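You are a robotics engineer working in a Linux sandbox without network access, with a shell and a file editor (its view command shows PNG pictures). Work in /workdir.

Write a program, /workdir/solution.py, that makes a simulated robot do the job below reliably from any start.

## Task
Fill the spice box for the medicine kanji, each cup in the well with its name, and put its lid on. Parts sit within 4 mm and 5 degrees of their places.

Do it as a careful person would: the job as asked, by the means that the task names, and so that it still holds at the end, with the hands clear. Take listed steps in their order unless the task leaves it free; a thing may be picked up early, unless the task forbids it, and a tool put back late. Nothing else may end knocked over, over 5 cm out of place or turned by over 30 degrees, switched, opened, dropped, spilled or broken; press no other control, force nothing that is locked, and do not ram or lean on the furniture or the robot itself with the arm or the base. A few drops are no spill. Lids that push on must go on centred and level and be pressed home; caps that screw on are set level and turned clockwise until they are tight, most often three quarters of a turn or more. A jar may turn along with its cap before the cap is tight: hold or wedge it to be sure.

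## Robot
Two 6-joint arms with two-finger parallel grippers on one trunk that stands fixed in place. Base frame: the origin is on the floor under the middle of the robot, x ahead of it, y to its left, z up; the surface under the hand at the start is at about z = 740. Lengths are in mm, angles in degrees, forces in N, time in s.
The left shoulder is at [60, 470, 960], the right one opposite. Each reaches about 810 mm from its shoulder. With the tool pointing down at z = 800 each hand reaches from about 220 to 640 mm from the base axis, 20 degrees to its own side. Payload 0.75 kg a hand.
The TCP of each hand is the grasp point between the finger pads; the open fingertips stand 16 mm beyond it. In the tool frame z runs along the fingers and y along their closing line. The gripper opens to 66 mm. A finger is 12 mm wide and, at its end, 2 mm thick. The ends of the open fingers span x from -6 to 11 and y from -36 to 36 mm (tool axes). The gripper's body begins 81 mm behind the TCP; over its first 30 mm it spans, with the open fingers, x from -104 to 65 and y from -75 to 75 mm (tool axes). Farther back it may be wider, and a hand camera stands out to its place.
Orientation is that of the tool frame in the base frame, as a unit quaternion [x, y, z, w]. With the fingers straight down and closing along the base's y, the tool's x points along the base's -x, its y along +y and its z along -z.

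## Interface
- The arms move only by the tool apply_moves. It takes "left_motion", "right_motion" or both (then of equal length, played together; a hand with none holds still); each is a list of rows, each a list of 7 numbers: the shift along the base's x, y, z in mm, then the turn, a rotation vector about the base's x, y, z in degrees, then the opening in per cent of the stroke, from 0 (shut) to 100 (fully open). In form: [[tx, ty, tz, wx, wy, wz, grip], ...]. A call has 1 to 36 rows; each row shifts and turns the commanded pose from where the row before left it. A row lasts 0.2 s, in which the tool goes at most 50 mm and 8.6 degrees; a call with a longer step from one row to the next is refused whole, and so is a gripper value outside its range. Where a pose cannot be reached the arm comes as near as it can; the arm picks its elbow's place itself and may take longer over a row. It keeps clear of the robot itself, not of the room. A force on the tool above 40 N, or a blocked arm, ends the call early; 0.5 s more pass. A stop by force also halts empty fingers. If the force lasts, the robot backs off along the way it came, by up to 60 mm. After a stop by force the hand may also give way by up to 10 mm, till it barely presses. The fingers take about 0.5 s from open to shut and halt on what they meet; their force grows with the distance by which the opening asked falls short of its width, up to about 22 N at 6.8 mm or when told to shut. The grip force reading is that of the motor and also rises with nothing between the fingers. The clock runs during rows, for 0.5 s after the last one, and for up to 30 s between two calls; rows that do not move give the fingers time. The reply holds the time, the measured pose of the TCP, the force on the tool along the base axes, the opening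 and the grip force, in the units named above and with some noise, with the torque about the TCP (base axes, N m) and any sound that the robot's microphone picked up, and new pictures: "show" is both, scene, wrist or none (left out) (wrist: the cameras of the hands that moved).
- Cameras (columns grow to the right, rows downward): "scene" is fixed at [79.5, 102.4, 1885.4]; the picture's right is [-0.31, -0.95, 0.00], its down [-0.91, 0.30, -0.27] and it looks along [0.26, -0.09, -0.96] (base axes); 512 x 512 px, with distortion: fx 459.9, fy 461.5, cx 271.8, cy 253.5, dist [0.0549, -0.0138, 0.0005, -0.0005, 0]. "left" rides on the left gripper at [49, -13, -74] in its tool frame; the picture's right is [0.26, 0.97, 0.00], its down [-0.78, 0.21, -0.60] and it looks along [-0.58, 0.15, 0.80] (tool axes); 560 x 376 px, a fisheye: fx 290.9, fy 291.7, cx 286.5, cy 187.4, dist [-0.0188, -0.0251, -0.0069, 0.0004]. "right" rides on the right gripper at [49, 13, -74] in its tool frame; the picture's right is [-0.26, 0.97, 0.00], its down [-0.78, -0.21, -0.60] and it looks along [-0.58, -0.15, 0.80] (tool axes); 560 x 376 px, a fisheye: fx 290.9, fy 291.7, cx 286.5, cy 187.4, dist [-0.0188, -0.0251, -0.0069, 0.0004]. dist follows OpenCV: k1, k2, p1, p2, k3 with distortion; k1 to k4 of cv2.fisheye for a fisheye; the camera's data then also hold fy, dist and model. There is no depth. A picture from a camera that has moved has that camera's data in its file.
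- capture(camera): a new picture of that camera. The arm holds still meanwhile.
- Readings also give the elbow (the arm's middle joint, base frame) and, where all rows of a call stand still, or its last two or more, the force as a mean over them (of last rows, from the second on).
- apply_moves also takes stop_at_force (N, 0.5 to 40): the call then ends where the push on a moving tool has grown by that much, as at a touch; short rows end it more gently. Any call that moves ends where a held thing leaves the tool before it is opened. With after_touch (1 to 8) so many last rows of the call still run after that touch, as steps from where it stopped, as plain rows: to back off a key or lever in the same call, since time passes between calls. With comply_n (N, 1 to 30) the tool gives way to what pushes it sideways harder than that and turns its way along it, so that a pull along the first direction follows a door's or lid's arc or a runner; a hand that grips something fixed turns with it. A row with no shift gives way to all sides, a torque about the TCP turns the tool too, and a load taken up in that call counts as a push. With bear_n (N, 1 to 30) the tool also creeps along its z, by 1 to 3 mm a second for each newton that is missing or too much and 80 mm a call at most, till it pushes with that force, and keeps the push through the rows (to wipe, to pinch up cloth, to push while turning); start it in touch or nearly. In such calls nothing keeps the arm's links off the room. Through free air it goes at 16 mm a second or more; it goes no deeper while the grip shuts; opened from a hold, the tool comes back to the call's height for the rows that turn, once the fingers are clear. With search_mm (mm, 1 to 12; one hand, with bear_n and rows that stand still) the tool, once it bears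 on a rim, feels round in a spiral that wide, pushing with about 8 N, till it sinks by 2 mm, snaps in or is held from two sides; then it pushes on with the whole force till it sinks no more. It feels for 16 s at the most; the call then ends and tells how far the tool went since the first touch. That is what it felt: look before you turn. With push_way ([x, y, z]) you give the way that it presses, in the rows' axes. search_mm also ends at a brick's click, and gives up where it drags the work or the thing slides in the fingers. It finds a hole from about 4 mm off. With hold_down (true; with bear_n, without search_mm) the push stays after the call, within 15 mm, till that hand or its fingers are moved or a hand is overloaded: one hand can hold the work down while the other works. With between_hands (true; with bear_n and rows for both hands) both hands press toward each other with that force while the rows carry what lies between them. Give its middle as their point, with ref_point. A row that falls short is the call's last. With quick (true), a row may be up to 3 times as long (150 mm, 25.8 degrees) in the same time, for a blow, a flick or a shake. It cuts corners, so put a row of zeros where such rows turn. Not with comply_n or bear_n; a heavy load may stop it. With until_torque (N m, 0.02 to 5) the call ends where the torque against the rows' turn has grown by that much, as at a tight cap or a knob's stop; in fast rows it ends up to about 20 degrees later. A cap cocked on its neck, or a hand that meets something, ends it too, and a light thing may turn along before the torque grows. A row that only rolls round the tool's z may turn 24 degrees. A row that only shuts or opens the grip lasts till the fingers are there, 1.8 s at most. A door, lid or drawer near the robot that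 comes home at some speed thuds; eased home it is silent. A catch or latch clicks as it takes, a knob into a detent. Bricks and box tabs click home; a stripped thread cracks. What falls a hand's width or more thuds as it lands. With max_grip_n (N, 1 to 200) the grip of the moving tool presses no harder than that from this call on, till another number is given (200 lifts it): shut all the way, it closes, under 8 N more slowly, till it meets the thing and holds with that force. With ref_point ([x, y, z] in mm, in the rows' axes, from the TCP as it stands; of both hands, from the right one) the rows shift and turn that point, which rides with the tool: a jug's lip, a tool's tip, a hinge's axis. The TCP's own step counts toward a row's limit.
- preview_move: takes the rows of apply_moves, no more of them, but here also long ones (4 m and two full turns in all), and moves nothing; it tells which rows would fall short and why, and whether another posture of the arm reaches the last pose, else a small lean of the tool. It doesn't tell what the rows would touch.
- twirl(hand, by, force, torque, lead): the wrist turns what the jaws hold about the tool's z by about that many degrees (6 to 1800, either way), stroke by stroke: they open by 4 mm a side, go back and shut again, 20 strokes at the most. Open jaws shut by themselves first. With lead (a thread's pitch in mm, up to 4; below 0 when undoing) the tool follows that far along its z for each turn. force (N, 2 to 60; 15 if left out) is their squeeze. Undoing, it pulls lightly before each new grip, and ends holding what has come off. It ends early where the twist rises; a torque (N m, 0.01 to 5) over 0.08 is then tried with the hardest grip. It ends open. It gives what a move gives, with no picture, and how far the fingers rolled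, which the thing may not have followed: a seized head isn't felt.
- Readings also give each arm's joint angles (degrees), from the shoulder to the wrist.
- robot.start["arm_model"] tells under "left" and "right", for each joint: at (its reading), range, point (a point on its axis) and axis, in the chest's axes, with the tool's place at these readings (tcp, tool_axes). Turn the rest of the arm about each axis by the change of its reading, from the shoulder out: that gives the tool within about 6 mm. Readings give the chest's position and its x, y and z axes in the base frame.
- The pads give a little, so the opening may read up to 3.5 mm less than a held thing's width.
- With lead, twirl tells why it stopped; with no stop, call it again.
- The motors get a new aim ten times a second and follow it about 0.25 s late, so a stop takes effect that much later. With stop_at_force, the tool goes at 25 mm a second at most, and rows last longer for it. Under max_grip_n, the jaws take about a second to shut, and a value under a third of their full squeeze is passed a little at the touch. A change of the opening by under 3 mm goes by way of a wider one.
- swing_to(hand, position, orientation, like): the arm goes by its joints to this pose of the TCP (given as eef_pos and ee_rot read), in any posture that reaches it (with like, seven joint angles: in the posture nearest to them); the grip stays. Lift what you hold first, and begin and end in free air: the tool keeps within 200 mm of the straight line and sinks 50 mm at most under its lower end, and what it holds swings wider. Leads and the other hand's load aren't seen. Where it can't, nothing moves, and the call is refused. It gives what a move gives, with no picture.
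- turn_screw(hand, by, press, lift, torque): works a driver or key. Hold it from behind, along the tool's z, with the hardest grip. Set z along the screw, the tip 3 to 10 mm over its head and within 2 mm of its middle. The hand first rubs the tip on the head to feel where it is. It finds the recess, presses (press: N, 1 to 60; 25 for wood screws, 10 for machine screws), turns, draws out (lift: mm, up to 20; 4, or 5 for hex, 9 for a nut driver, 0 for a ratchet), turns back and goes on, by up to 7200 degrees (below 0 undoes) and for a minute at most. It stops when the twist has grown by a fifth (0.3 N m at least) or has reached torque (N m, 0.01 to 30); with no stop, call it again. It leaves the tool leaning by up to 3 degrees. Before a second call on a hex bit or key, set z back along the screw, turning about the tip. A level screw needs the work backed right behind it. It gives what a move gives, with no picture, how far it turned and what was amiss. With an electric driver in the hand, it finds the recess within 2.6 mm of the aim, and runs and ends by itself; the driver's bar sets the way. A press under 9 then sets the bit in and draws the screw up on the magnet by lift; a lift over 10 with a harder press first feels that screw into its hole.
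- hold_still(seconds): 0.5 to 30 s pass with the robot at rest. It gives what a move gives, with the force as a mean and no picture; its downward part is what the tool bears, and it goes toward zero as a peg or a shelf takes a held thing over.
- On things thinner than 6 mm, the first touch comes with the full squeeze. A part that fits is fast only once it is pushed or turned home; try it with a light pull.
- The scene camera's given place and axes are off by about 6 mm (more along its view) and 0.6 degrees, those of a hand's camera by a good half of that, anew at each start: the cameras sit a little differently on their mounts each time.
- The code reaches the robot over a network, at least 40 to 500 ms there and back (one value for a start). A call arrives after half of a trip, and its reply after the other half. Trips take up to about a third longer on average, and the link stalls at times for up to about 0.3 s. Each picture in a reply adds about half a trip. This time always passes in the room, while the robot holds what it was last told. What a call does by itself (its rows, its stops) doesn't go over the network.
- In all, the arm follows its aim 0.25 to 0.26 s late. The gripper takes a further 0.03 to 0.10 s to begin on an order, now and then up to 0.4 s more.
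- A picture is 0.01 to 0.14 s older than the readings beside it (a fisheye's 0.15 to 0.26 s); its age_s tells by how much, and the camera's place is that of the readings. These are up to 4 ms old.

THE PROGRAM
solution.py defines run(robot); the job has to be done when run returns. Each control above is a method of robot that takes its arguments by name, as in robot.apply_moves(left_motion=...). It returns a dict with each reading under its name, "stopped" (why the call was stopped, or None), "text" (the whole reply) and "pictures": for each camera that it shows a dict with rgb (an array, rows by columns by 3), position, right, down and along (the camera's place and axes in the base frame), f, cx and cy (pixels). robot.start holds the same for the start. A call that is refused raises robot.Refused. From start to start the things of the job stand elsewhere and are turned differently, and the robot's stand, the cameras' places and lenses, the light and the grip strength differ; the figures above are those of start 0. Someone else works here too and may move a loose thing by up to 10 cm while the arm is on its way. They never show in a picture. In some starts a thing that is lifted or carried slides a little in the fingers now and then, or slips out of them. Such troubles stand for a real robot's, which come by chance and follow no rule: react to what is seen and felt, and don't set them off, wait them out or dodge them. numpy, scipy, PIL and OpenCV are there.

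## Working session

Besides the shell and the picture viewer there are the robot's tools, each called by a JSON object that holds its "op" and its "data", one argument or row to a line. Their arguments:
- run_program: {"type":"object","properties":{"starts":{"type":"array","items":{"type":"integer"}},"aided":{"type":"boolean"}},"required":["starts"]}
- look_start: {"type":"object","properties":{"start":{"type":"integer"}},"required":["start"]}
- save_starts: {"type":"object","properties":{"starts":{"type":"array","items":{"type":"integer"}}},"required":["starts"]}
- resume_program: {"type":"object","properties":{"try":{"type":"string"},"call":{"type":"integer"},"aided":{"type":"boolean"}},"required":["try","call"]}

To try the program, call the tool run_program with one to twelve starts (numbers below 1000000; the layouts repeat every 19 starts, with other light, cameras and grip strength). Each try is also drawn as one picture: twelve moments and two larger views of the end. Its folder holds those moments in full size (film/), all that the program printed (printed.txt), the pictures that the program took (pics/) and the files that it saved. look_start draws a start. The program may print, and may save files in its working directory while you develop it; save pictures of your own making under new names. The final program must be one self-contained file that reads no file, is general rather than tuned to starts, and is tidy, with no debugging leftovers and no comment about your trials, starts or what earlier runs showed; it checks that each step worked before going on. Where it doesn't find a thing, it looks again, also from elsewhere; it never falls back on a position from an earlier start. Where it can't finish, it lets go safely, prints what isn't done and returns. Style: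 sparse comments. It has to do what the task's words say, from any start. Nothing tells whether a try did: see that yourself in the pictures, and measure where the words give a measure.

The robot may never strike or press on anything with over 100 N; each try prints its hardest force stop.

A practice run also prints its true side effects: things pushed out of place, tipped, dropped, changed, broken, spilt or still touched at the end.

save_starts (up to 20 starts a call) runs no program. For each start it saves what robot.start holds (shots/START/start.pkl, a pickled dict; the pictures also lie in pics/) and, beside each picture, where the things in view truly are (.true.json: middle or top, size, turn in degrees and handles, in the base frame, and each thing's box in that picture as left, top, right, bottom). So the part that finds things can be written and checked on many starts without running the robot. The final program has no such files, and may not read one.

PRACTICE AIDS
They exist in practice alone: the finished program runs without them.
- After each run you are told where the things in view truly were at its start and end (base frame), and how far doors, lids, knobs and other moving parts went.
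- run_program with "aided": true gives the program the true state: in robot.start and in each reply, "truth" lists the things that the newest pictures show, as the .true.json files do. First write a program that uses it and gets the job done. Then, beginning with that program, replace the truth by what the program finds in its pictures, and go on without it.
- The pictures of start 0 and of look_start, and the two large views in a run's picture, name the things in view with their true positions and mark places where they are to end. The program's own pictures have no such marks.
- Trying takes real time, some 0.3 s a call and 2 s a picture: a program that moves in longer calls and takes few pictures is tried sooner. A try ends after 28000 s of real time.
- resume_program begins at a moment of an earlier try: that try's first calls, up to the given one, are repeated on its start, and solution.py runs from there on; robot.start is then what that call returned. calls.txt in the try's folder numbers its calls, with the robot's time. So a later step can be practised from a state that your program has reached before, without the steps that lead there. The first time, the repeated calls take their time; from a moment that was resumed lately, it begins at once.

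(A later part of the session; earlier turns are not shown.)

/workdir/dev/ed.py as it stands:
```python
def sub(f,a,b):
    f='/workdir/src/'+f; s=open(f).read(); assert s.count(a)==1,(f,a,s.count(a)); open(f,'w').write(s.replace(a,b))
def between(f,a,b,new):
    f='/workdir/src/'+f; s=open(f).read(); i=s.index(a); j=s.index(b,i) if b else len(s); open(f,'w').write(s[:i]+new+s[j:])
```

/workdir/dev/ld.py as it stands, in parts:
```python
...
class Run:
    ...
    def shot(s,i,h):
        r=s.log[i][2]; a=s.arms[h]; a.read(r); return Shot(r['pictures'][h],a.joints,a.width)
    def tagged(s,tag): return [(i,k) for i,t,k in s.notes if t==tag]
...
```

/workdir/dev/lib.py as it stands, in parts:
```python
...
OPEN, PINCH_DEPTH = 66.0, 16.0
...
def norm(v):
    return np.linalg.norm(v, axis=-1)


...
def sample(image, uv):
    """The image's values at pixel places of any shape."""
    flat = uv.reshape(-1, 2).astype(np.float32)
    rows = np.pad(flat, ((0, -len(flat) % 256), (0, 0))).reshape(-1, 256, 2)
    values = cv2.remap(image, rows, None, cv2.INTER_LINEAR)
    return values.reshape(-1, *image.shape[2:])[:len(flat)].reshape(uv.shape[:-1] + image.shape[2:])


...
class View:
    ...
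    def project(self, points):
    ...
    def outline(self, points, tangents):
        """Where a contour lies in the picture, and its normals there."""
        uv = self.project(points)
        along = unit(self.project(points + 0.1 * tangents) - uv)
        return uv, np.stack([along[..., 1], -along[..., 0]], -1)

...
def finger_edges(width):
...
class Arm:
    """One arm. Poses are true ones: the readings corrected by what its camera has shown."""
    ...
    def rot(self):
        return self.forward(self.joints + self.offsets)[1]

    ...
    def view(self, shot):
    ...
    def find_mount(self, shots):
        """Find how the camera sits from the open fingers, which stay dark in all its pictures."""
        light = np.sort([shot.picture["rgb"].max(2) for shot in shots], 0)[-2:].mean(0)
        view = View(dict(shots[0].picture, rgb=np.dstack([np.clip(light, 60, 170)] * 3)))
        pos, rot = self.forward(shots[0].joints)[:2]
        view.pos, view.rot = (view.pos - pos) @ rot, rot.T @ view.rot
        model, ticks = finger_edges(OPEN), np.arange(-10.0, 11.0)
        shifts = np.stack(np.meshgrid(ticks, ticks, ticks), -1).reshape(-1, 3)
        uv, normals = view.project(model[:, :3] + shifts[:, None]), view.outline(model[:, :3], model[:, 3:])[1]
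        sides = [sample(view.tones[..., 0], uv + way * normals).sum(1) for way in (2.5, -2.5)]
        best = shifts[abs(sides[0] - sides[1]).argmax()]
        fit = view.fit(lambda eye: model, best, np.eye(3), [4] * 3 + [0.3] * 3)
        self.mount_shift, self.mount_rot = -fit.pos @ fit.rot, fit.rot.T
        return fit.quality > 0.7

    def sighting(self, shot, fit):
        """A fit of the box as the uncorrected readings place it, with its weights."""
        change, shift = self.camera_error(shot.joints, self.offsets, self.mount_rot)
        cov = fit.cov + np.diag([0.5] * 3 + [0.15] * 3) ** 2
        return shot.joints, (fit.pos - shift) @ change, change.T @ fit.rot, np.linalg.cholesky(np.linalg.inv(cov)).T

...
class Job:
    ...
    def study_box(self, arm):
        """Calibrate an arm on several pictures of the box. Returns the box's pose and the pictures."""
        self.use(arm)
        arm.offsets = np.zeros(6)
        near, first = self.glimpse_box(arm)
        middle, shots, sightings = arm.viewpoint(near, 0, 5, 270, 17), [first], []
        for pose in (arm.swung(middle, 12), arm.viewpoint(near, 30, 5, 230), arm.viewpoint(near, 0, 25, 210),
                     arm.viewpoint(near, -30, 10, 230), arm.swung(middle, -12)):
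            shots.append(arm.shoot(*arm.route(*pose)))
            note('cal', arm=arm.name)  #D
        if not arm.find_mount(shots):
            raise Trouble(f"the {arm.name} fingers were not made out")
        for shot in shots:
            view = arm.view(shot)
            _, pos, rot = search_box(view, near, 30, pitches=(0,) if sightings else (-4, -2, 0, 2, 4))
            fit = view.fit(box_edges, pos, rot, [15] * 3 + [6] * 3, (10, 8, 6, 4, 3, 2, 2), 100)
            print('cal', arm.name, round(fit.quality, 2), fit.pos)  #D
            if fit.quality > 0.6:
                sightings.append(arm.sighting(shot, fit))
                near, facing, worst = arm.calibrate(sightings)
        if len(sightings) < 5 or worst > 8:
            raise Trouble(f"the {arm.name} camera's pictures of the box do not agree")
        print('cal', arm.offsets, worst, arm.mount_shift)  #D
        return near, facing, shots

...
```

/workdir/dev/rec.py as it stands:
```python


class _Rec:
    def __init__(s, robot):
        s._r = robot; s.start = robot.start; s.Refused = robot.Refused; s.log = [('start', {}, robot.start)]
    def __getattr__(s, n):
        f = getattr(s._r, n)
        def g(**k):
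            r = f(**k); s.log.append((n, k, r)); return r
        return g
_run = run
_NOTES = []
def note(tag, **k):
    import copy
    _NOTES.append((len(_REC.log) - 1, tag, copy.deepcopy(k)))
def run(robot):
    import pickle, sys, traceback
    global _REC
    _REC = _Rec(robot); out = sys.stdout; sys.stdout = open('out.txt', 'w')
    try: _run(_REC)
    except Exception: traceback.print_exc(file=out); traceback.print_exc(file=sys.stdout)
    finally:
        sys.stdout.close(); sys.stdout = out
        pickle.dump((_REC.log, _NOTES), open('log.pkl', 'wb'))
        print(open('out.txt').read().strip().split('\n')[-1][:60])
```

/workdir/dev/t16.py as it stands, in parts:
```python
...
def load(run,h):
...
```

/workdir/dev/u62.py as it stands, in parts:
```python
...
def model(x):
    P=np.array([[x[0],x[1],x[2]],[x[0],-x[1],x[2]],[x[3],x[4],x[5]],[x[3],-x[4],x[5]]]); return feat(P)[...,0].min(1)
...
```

View /workdir/v/a.png

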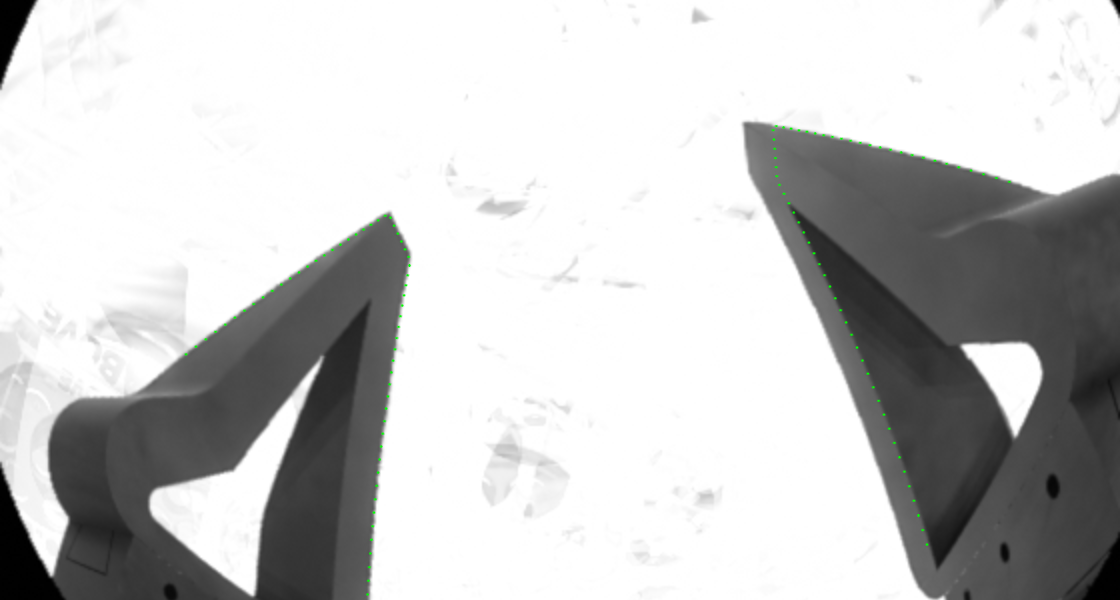

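```bash
cd /workdir && sed -i 's/or worst > 8:/or worst > 5:/' src/e_job.py && cat > dev/u78.py <<'EOF'
from ld import *
import glob
out=[]
for d in sorted(glob.glob('runs/02[346]_*')+glob.glob('runs/03[0-9]_*')+glob.glob('runs/040_*')):
    try: R=Run(d)
    except Exception: continue
    for h in('left','right'):
        cal=[i for i,kk in R.tagged('cal') if kk['arm']==h][:5]
        if len(cal)<5: continue
        shots=[R.shot(i,h) for i in [[i for i,kk in R.tagged('glimpse') if kk['arm']==h and i<cal[0]][-1]]+cal]
        a=R.arms[h]; a.robot=a.reply=a.drive=None; out.append((d,h,a,shots))
pickle.dump(out,open('dev/mounts.pkl','wb')); print(len(out))
EOF
python3 dev/u78.py; cat > dev/e1.py <<'EOF'
from ed import *
between('c_arm.py',"        model, ticks = finger_edges(OPEN)","    def sighting(",'''        model, ticks = finger_edges(OPEN), np.arange(-15.0, 16.0)
        normals = view.outline(model[:, :3], model[:, 3:])[1]

        def contrast(points, reach):
            uv = view.project(points)
            return abs(np.subtract(*(sample(view.tones[..., 0], uv + way * normals).mean(-1) for way in (reach, -reach))))

        shifts = np.stack(np.meshgrid(ticks, ticks, ticks), -1).reshape(-1, 3)
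        starts = shifts[contrast(model[:, :3] + shifts[:, None], 3.5).argsort()[-12:]]
        fits = [view.fit(lambda eye: model, start, np.eye(3), [4] * 3 + [0.3] * 3) for start in starts]
        fit = max(fits, key=lambda fit: contrast(model[:, :3] @ fit.rot.T + fit.pos, 2))
        self.mount_shift, self.mount_rot = -fit.pos @ fit.rot, fit.rot.T
        note('mount', q=fit.quality, c=sorted(float(contrast(model[:, :3] @ f.rot.T + f.pos, 2)) for f in fits))  #D
        return fit.quality > 0.7

''')
EOF
python3 dev/e1.py; bash dev/mk.sh; cat > dev/u79.py <<'EOF'
from ld import *
import lib,lib036; lib036.note=lib.note
N=[]; lib.note=lambda t,**k:N.append(k); rows=[]
for d,h,a,shots in pickle.load(open('dev/mounts.pkl','rb')):
    lib036.Arm.find_mount(a,shots); old=a.mount_shift; t=time.process_time(); a.find_mount(shots); t=time.process_time()-t; rows.append(np.r_[a.mount_shift,N[-1]['q'],N[-1]['c'][-1],norm(old-a.mount_shift),t])
    if norm(old-a.mount_shift)>0.6 or N[-1]['q']<0.9: print(d,h,old,a.mount_shift,round(N[-1]['q'],2),np.array(N[-1]['c'])[[0,6,-1]])
rows=np.array(rows); print(rows.min(0),rows.max(0),rows.std(0),sep='\n')
EOF
python3 dev/u79.py
```

```text
81
runs/026_start56 left [ 5.07 -3.02 -6.03] [ 5.09 -3.02 -6.11] 0.87 [0.19 0.19 0.19]
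runs/030_start56 left [ 5.01 -3.17 -6.04] [ 5.02 -3.16 -6.06] 0.87 [0.19 0.19 0.19]
runs/039_start109 right [-1.26 -2.13  5.27] [ 0.91  0.79 -1.34] 1.0 [0.15 0.17 0.17]
runs/040_start109 right [-1.24 -2.04  5.16] [ 0.91  0.9  -1.46] 1.0 [0.15 0.17 0.17]
[-7.93 -4.65 -7.93  0.87  0.17  0.    0.92]
[ 7.07  6.84 10.3   1.    0.31  7.56  1.78]
[3.21 2.19 3.89 0.02 0.03 1.17 0.25]
```

```bash
cd /workdir && cat > dev/e1.py <<'EOF'
from ed import *
sub('c_arm.py','''            return abs(np.subtract(*(sample(view.tones[..., 0], uv + way * normals).mean(-1) for way in (reach, -reach))))
''','''            inner, outer = (sample(view.tones[..., 0], uv + way * normals).mean(-1) for way in (reach, -reach))
            return abs(inner - outer)
''')
EOF
python3 dev/e1.py && bash dev/mk.sh && python3 dev/u79.py | tail -3 && cp dev/lib.py dev/lib041.py && python3 dev/final.py && cp v/final.py solution.py && python3 -m py_compile solution.py && md5sum solution.py
```

```text
[-7.93 -4.65 -7.93  0.87  0.17  0.    0.9 ]
[ 7.07  6.84 10.3   1.    0.31  7.56  1.15]
[3.21 2.19 3.89 0.02 0.03 1.17 0.06]
long []
unused {'run', '__init__', '_'}
undefined set()
['print(trouble)', 'print("The box is filled and its lid is on.")', 'print(f"Stopped: {reason}. Not in place: {\', \'.join(left)}.")']
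de24ca05d3b197397091f8a150ce7d38  solution.py
```

{"op": "run_program", "data": {
  "starts": [113,114,115,116,117,118,119]
}}

```text
start 113: the program ran to its end; ended at 416 s after 234 calls; force stops 0; side effects: none; picture: runs/041_start113/film.png
truly, at the start (base frame, mm): spice box middle [462.0, -36.0, 760.0], turned -84.0 degrees; turmeric cup middle [657.0, 247.0, 763.0], turned -146.0 degrees; cumin cup middle [634.0, 428.0, 763.0], turned 4.0 degrees; cress cup middle [535.0, 283.0, 767.0], turned -82.0 degrees; ginger cup middle [362.0, 165.0, 767.0], turned -86.0 degrees; pepper cup middle [473.0, 463.0, 763.0], turned -82.0 degrees; fenugreek cup middle [492.0, 151.0, 767.0], turned -77.0 degrees; cardamom cup middle [382.0, 325.0, 767.0], turned 83.0 degrees; spice box lid middle [527.0, -389.0, 775.0], turned -4.0 degrees; mustard cup middle [362.0, 250.0, 767.0], turned -93.0 degrees; chilli cup middle [447.0, 250.0, 767.0], turned -100.0 degrees; cream tray middle [447.0, 250.0, 745.0], turned -90.0 degrees
truly, at the end (base frame, mm): spice box middle [461.0, -35.0, 760.0], turned -83.0 degrees; turmeric cup middle [461.0, -35.0, 776.0], turned -176.0 degrees; cumin cup middle [470.0, -102.0, 776.0], turned -65.0 degrees; cress cup middle [524.0, -62.0, 776.0], turned -135.0 degrees; ginger cup middle [515.0, 5.0, 776.0], turned -47.0 degrees; pepper cup middle [453.0, 33.0, 776.0], turned -109.0 degrees; fenugreek cup middle [399.0, -7.0, 776.0], turned -95.0 degrees; cardamom cup middle [406.0, -75.0, 776.0], turned 36.0 degrees; spice box lid middle [462.0, -34.0, 806.0], turned 33.0 degrees; mustard cup middle [362.0, 250.0, 767.0], turned -93.0 degrees; chilli cup middle [447.0, 250.0, 767.0], turned -100.0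 degrees; cream tray middle [447.0, 250.0, 745.0], turned -90.0 degrees
The box is filled and its lid is on.

start 114: the program ran to its end; ended at 78 s after 34 calls; force stops 0; side effects: none; picture: runs/041_start114/film.png
truly, at the start (base frame, mm): spice box middle [368.0, -186.0, 760.0], turned -19.0 degrees; turmeric cup middle [397.0, 65.0, 767.0], turned -93.0 degrees; cumin cup middle [312.0, 235.0, 767.0], turned -100.0 degrees; cress cup middle [604.0, 178.0, 763.0], turned -104.0 degrees; ginger cup middle [439.0, 364.0, 763.0], turned -151.0 degrees; pepper cup middle [287.0, 365.0, 763.0], turned 148.0 degrees; fenugreek cup middle [496.0, 104.0, 767.0], turned 29.0 degrees; cardamom cup middle [645.0, 273.0, 763.0], turned 6.0 degrees; spice box lid middle [441.0, -502.0, 775.0], turned -70.0 degrees; mustard cup middle [312.0, 150.0, 767.0], turned -93.0 degrees; chilli cup middle [397.0, 150.0, 767.0], turned -100.0 degrees; cream tray middle [397.0, 150.0, 745.0], turned -90.0 degrees; leaflet middle [678.0, -128.0, 873.0], turned -89.0 degrees; paste cup middle [697.0, 165.0, 776.0], turned -90.0 degrees
truly, at the end (base frame, mm): spice box middle [368.0, -186.0, 760.0], turned -19.0 degrees; turmeric cup middle [397.0, 65.0, 767.0], turned -93.0 degrees; cumin cup middle [312.0, 235.0, 767.0], turned -100.0 degrees; cress cup middle [604.0, 178.0, 763.0], turned -104.0 degrees; ginger cup middle [439.0, 364.0, 763.0], turned -151.0 degrees; pepper cup middle [287.0, 365.0, 763.0], turned 148.0 degrees; fenugreek cup middle [496.0, 104.0, 767.0], turned 29.0 degrees; cardamom cup middle [645.0, 273.0, 763.0], turned 6.0 degrees; spice box lid middle [441.0, -502.0, 775.0], turned -70.0 degrees; mustard cup middle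 [312.0, 150.0, 767.0], turned -93.0 degrees; chilli cup middle [397.0, 150.0, 767.0], turned -100.0 degrees; cream tray middle [397.0, 150.0, 745.0], turned -90.0 degrees
the right camera's pictures of the box do not agree
the right camera's pictures of the box do not agree
the right camera's pictures of the box do not agree
the right camera's pictures of the box do not agree
Stopped: the box was not made out. Not in place: the turmeric cup, the ginger cup, the cress cup, the cumin cup, the cardamom cup, the fenugreek cup, the pepper cup, the lid.

start 115: the program ran to its end; ended at 477 s after 227 calls; force stops 0; side effects: none; picture: runs/041_start115/film.png
truly, at the start (base frame, mm): spice box middle [417.0, -83.0, 760.0], turned -100.0 degrees; turmeric cup middle [397.0, 115.0, 767.0], turned -93.0 degrees; cumin cup middle [366.0, 290.0, 767.0], turned 142.0 degrees; cress cup middle [482.0, 200.0, 767.0], turned -79.0 degrees; ginger cup middle [312.0, 115.0, 767.0], turned -86.0 degrees; pepper cup middle [501.0, 383.0, 763.0], turned 121.0 degrees; fenugreek cup middle [581.0, 219.0, 763.0], turned 172.0 degrees; cardamom cup middle [624.0, 337.0, 763.0], turned -115.0 degrees; spice box lid middle [386.0, -376.0, 775.0], turned -141.0 degrees; chilli cup middle [397.0, 200.0, 767.0], turned -100.0 degrees; mustard cup middle [312.0, 200.0, 767.0], turned -93.0 degrees; cream tray middle [397.0, 200.0, 745.0], turned -90.0 degrees; paste cup middle [697.0, 215.0, 776.0], turned -90.0 degrees; leaflet middle [670.0, -98.0, 873.0], turned -90.0 degrees
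truly, at the end (base frame, mm): spice box middle [414.0, -81.0, 760.0], turned -100.0 degrees; turmeric cup middle [413.0, -80.0, 776.0], turned -84.0 degrees; cress cup middle [465.0, -125.0, 776.0], turned -152.0 degrees; ginger cup middle [477.0, -58.0, 776.0], turned -102.0 degrees; pepper cup middle [426.0, -13.0, 776.0], turned 89.0 degrees; fenugreek cup middle [362.0, -37.0, 776.0], turned 138.0 degrees; cardamom cup middle [349.0, -103.0, 776.0], turned -139.0 degrees; spice box lid middle [414.0, -82.0, 806.0], turned -111.0 degrees; mustard cup middle [312.0, 200.0, 767.0], turned -93.0 degrees; chilli cup middle [397.0, 200.0, 767.0], turned -100.0 degrees; cream tray middle [397.0, 200.0, 745.0], turned -90.0 degrees
the ginger cup is not where it was
The box is filled and its lid is on.

start 116: the program ran to its end; ended at 372 s after 214 calls; force stops 0; side effects: none; picture: runs/041_start116/film.png
truly, at the start (base frame, mm): spice box middle [449.0, -64.0, 760.0], turned 176.0 degrees; turmeric cup middle [450.0, 143.0, 767.0], turned -97.0 degrees; cumin cup middle [378.0, 319.0, 767.0], turned -104.0 degrees; cress cup middle [466.0, 432.0, 763.0], turned -56.0 degrees; ginger cup middle [365.0, 149.0, 767.0], turned -90.0 degrees; pepper cup middle [547.0, 212.0, 767.0], turned 176.0 degrees; fenugreek cup middle [627.0, 317.0, 763.0], turned -14.0 degrees; cardamom cup middle [463.0, 312.0, 767.0], turned -83.0 degrees; spice box lid middle [471.0, -346.0, 775.0], turned 35.0 degrees; mustard cup middle [372.0, 234.0, 767.0], turned -97.0 degrees; chilli cup middle [456.0, 227.0, 767.0], turned -104.0 degrees; cream tray middle [456.0, 227.0, 745.0], turned -94.0 degrees; leaflet middle [738.0, -14.0, 873.0],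 turned -89.0 degrees
truly, at the end (base frame, mm): spice box middle [448.0, -62.0, 760.0], turned 176.0 degrees; turmeric cup middle [449.0, -63.0, 776.0], turned -100.0 degrees; cumin cup middle [379.0, -57.0, 776.0], turned -138.0 degrees; cress cup middle [408.0, -119.0, 776.0], turned -121.0 degrees; ginger cup middle [477.0, -123.0, 776.0], turned -100.0 degrees; pepper cup middle [516.0, -67.0, 776.0], turned 140.0 degrees; fenugreek cup middle [485.0, -5.0, 776.0], turned -62.0 degrees; spice box lid middle [448.0, -62.0, 806.0], turned 65.0 degrees; mustard cup middle [371.0, 234.0, 767.0], turned -97.0 degrees; chilli cup middle [456.0, 228.0, 767.0], turned -104.0 degrees; cream tray middle [455.0, 228.0, 745.0], turned -94.0 degrees
The box is filled and its lid is on.

start 117: the program ran to its end; ended at 481 s after 250 calls; force stops 0; side effects: none; picture: runs/041_start117/film.png
truly, at the start (base frame, mm): spice box middle [418.0, -58.0, 760.0], turned 95.0 degrees; turmeric cup middle [293.0, 307.0, 767.0], turned -8.0 degrees; cumin cup middle [414.0, 335.0, 767.0], turned 62.0 degrees; cress cup middle [590.0, 388.0, 763.0], turned 121.0 degrees; ginger cup middle [295.0, 153.0, 767.0], turned -91.0 degrees; pepper cup middle [612.0, 254.0, 763.0], turned 108.0 degrees; fenugreek cup middle [475.0, 252.0, 767.0], turned -39.0 degrees; cardamom cup middle [402.0, 437.0, 763.0], turned -9.0 degrees; spice box lid middle [401.0, -375.0, 775.0], turned 20.0 degrees; mustard cup middle [302.0, 237.0, 767.0], turned -98.0 degrees; chilli cup middle [387.0, 231.0, 767.0], turned -105.0 degrees; cream tray middle [387.0, 231.0, 745.0], turned -95.0 degrees; leaflet middle [682.0, -20.0, 873.0], turned -92.0 degrees
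truly, at the end (base frame, mm): spice box middle [418.0, -58.0, 760.0], turned 95.0 degrees; turmeric cup middle [419.0, -58.0, 776.0], turned -26.0 degrees; cumin cup middle [412.0, 11.0, 776.0], turned -3.0 degrees; cress cup middle [356.0, -29.0, 776.0], turned 69.0 degrees; ginger cup middle [362.0, -97.0, 776.0], turned -84.0 degrees; pepper cup middle [425.0, -124.0, 776.0], turned 8.0 degrees; fenugreek cup middle [481.0, -85.0, 776.0], turned -99.0 degrees; cardamom cup middle [474.0, -17.0, 776.0], turned -122.0 degrees; spice box lid middle [418.0, -58.0, 806.0], turned 54.0 degrees; mustard cup middle [302.0, 237.0, 767.0], turned -98.0 degrees; chilli cup middle [387.0, 231.0, 767.0], turned -105.0 degrees; cream tray middle [387.0, 231.0, 745.0], turned -95.0 degrees; paste cup middle [697.0, 265.0, 776.0], turned -90.0 degrees
the hand did not get round the fenugreek cup
the pepper cup is not where it was
The box is filled and its lid is on.

start 118: the program ran to its end; ended at 448 s after 263 calls; force stops 0; side effects: none; picture: runs/041_start118/film.png
truly, at the start (base frame, mm): spice box middle [393.0, -64.0, 760.0], turned -80.0 degrees; turmeric cup middle [394.0, 150.0, 767.0], turned -90.0 degrees; cumin cup middle [382.0, 443.0, 763.0], turned -59.0 degrees; cress cup middle [390.0, 317.0, 767.0], turned -53.0 degrees; ginger cup middle [290.0, 474.0, 763.0], turned -107.0 degrees; pepper cup middle [292.0, 310.0, 767.0], turned 134.0 degrees; fenugreek cup middle [609.0, 336.0, 763.0], turned 131.0 degrees; cardamom cup middle [631.0, 472.0, 763.0], turned -159.0 degrees; spice box lid middle [420.0, -378.0, 775.0], turned 107.0 degrees; mustard cup middle [305.0, 231.0, 767.0], turned -90.0 degrees; chilli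 cup middle [390.0, 235.0, 767.0], turned -97.0 degrees; cream tray middle [390.0, 235.0, 745.0], turned -87.0 degrees
truly, at the end (base frame, mm): spice box middle [393.0, -64.0, 760.0], turned -80.0 degrees; turmeric cup middle [393.0, -63.0, 776.0], turned -105.0 degrees; cumin cup middle [405.0, -131.0, 776.0], turned -93.0 degrees; cress cup middle [458.0, -86.0, 776.0], turned -108.0 degrees; ginger cup middle [444.0, -19.0, 776.0], turned -180.0 degrees; pepper cup middle [380.0, 4.0, 776.0], turned 64.0 degrees; fenugreek cup middle [329.0, -40.0, 776.0], turned 86.0 degrees; spice box lid middle [391.0, -64.0, 806.0], turned 143.0 degrees; mustard cup middle [305.0, 231.0, 767.0], turned -90.0 degrees; chilli cup middle [390.0, 235.0, 767.0], turned -97.0 degrees; cream tray middle [390.0, 235.0, 745.0], turned -87.0 degrees; paste cup middle [697.0, 265.0, 776.0], turned -90.0 degrees
the left arm stopped in row 11 (left hand): the held thing left the tool; the commanded pose is now the measured one
the right arm stopped in row 8 (right hand): the held thing left the tool; the commanded pose is now the measured one
The box is filled and its lid is on.

start 119: the program ran to its end; ended at 375 s after 217 calls; force stops 0; side effects: none; picture: runs/041_start119/film.png
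truly, at the start (base frame, mm): spice box middle [468.0, -37.0, 760.0], turned -92.0 degrees; turmeric cup middle [431.0, 154.0, 767.0], turned -97.0 degrees; cumin cup middle [357.0, 329.0, 767.0], turned -104.0 degrees; cress cup middle [664.0, 482.0, 763.0], turned 155.0 degrees; ginger cup middle [444.0, 310.0, 767.0], turned 106.0 degrees; pepper cup middle [382.0, 452.0, 763.0], turned 7.0 degrees; fenugreek cup middle [640.0, 306.0, 763.0], turned 133.0 degrees; cardamom cup middle [526.0, 309.0, 767.0], turned -114.0 degrees; spice box lid middle [441.0, -323.0, 775.0], turned -66.0 degrees; mustard cup middle [352.0, 244.0, 767.0], turned -97.0 degrees; chilli cup middle [437.0, 238.0, 767.0], turned -104.0 degrees; cream tray middle [437.0, 238.0, 745.0], turned -94.0 degrees; leaflet middle [730.0, -22.0, 873.0], turned -87.0 degrees
truly, at the end (base frame, mm): spice box middle [467.0, -36.0, 760.0], turned -91.0 degrees; turmeric cup middle [467.0, -36.0, 776.0], turned -107.0 degrees; cress cup middle [526.0, -71.0, 776.0], turned 67.0 degrees; ginger cup middle [527.0, -3.0, 776.0], turned 73.0 degrees; pepper cup middle [468.0, 32.0, 776.0], turned 14.0 degrees; fenugreek cup middle [409.0, -1.0, 776.0], turned 96.0 degrees; cardamom cup middle [407.0, -69.0, 776.0], turned -137.0 degrees; spice box lid middle [468.0, -35.0, 806.0], turned -40.0 degrees; mustard cup middle [352.0, 244.0, 767.0], turned -97.0 degrees; chilli cup middle [437.0, 238.0, 767.0], turned -104.0 degrees; cream tray middle [437.0, 238.0, 745.0], turned -94.0 degrees
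The box is filled and its lid is on.
```

```bash
cd /workdir; ls; wc -l src/*; cat dev/mk.sh; cat dev/x12.py; md5sum solution.py
```

```text
__pycache__
dev
pics
runs
shots
solution.py
src
start0
v
  153 src/a_head.py
  317 src/b_view.py
  243 src/c_arm.py
  151 src/d_world.py
  402 src/e_job.py
  132 src/f_rescue.py
  124 src/g_lid.py
   16 src/h_run.py
 1538 total
#!/bin/bash
# usage: mk.sh extra.py...
cd /workdir; cat src/[a-y]_*.py "$@" > dev/lib.py; cat dev/lib.py dev/rec.py > solution.py; python3 -m py_compile solution.py

def run(robot):
    job = Job(robot); job.set_up(); job.locate('turmeric'); print('done\n')
de24ca05d3b197397091f8a150ce7d38  solution.py
```

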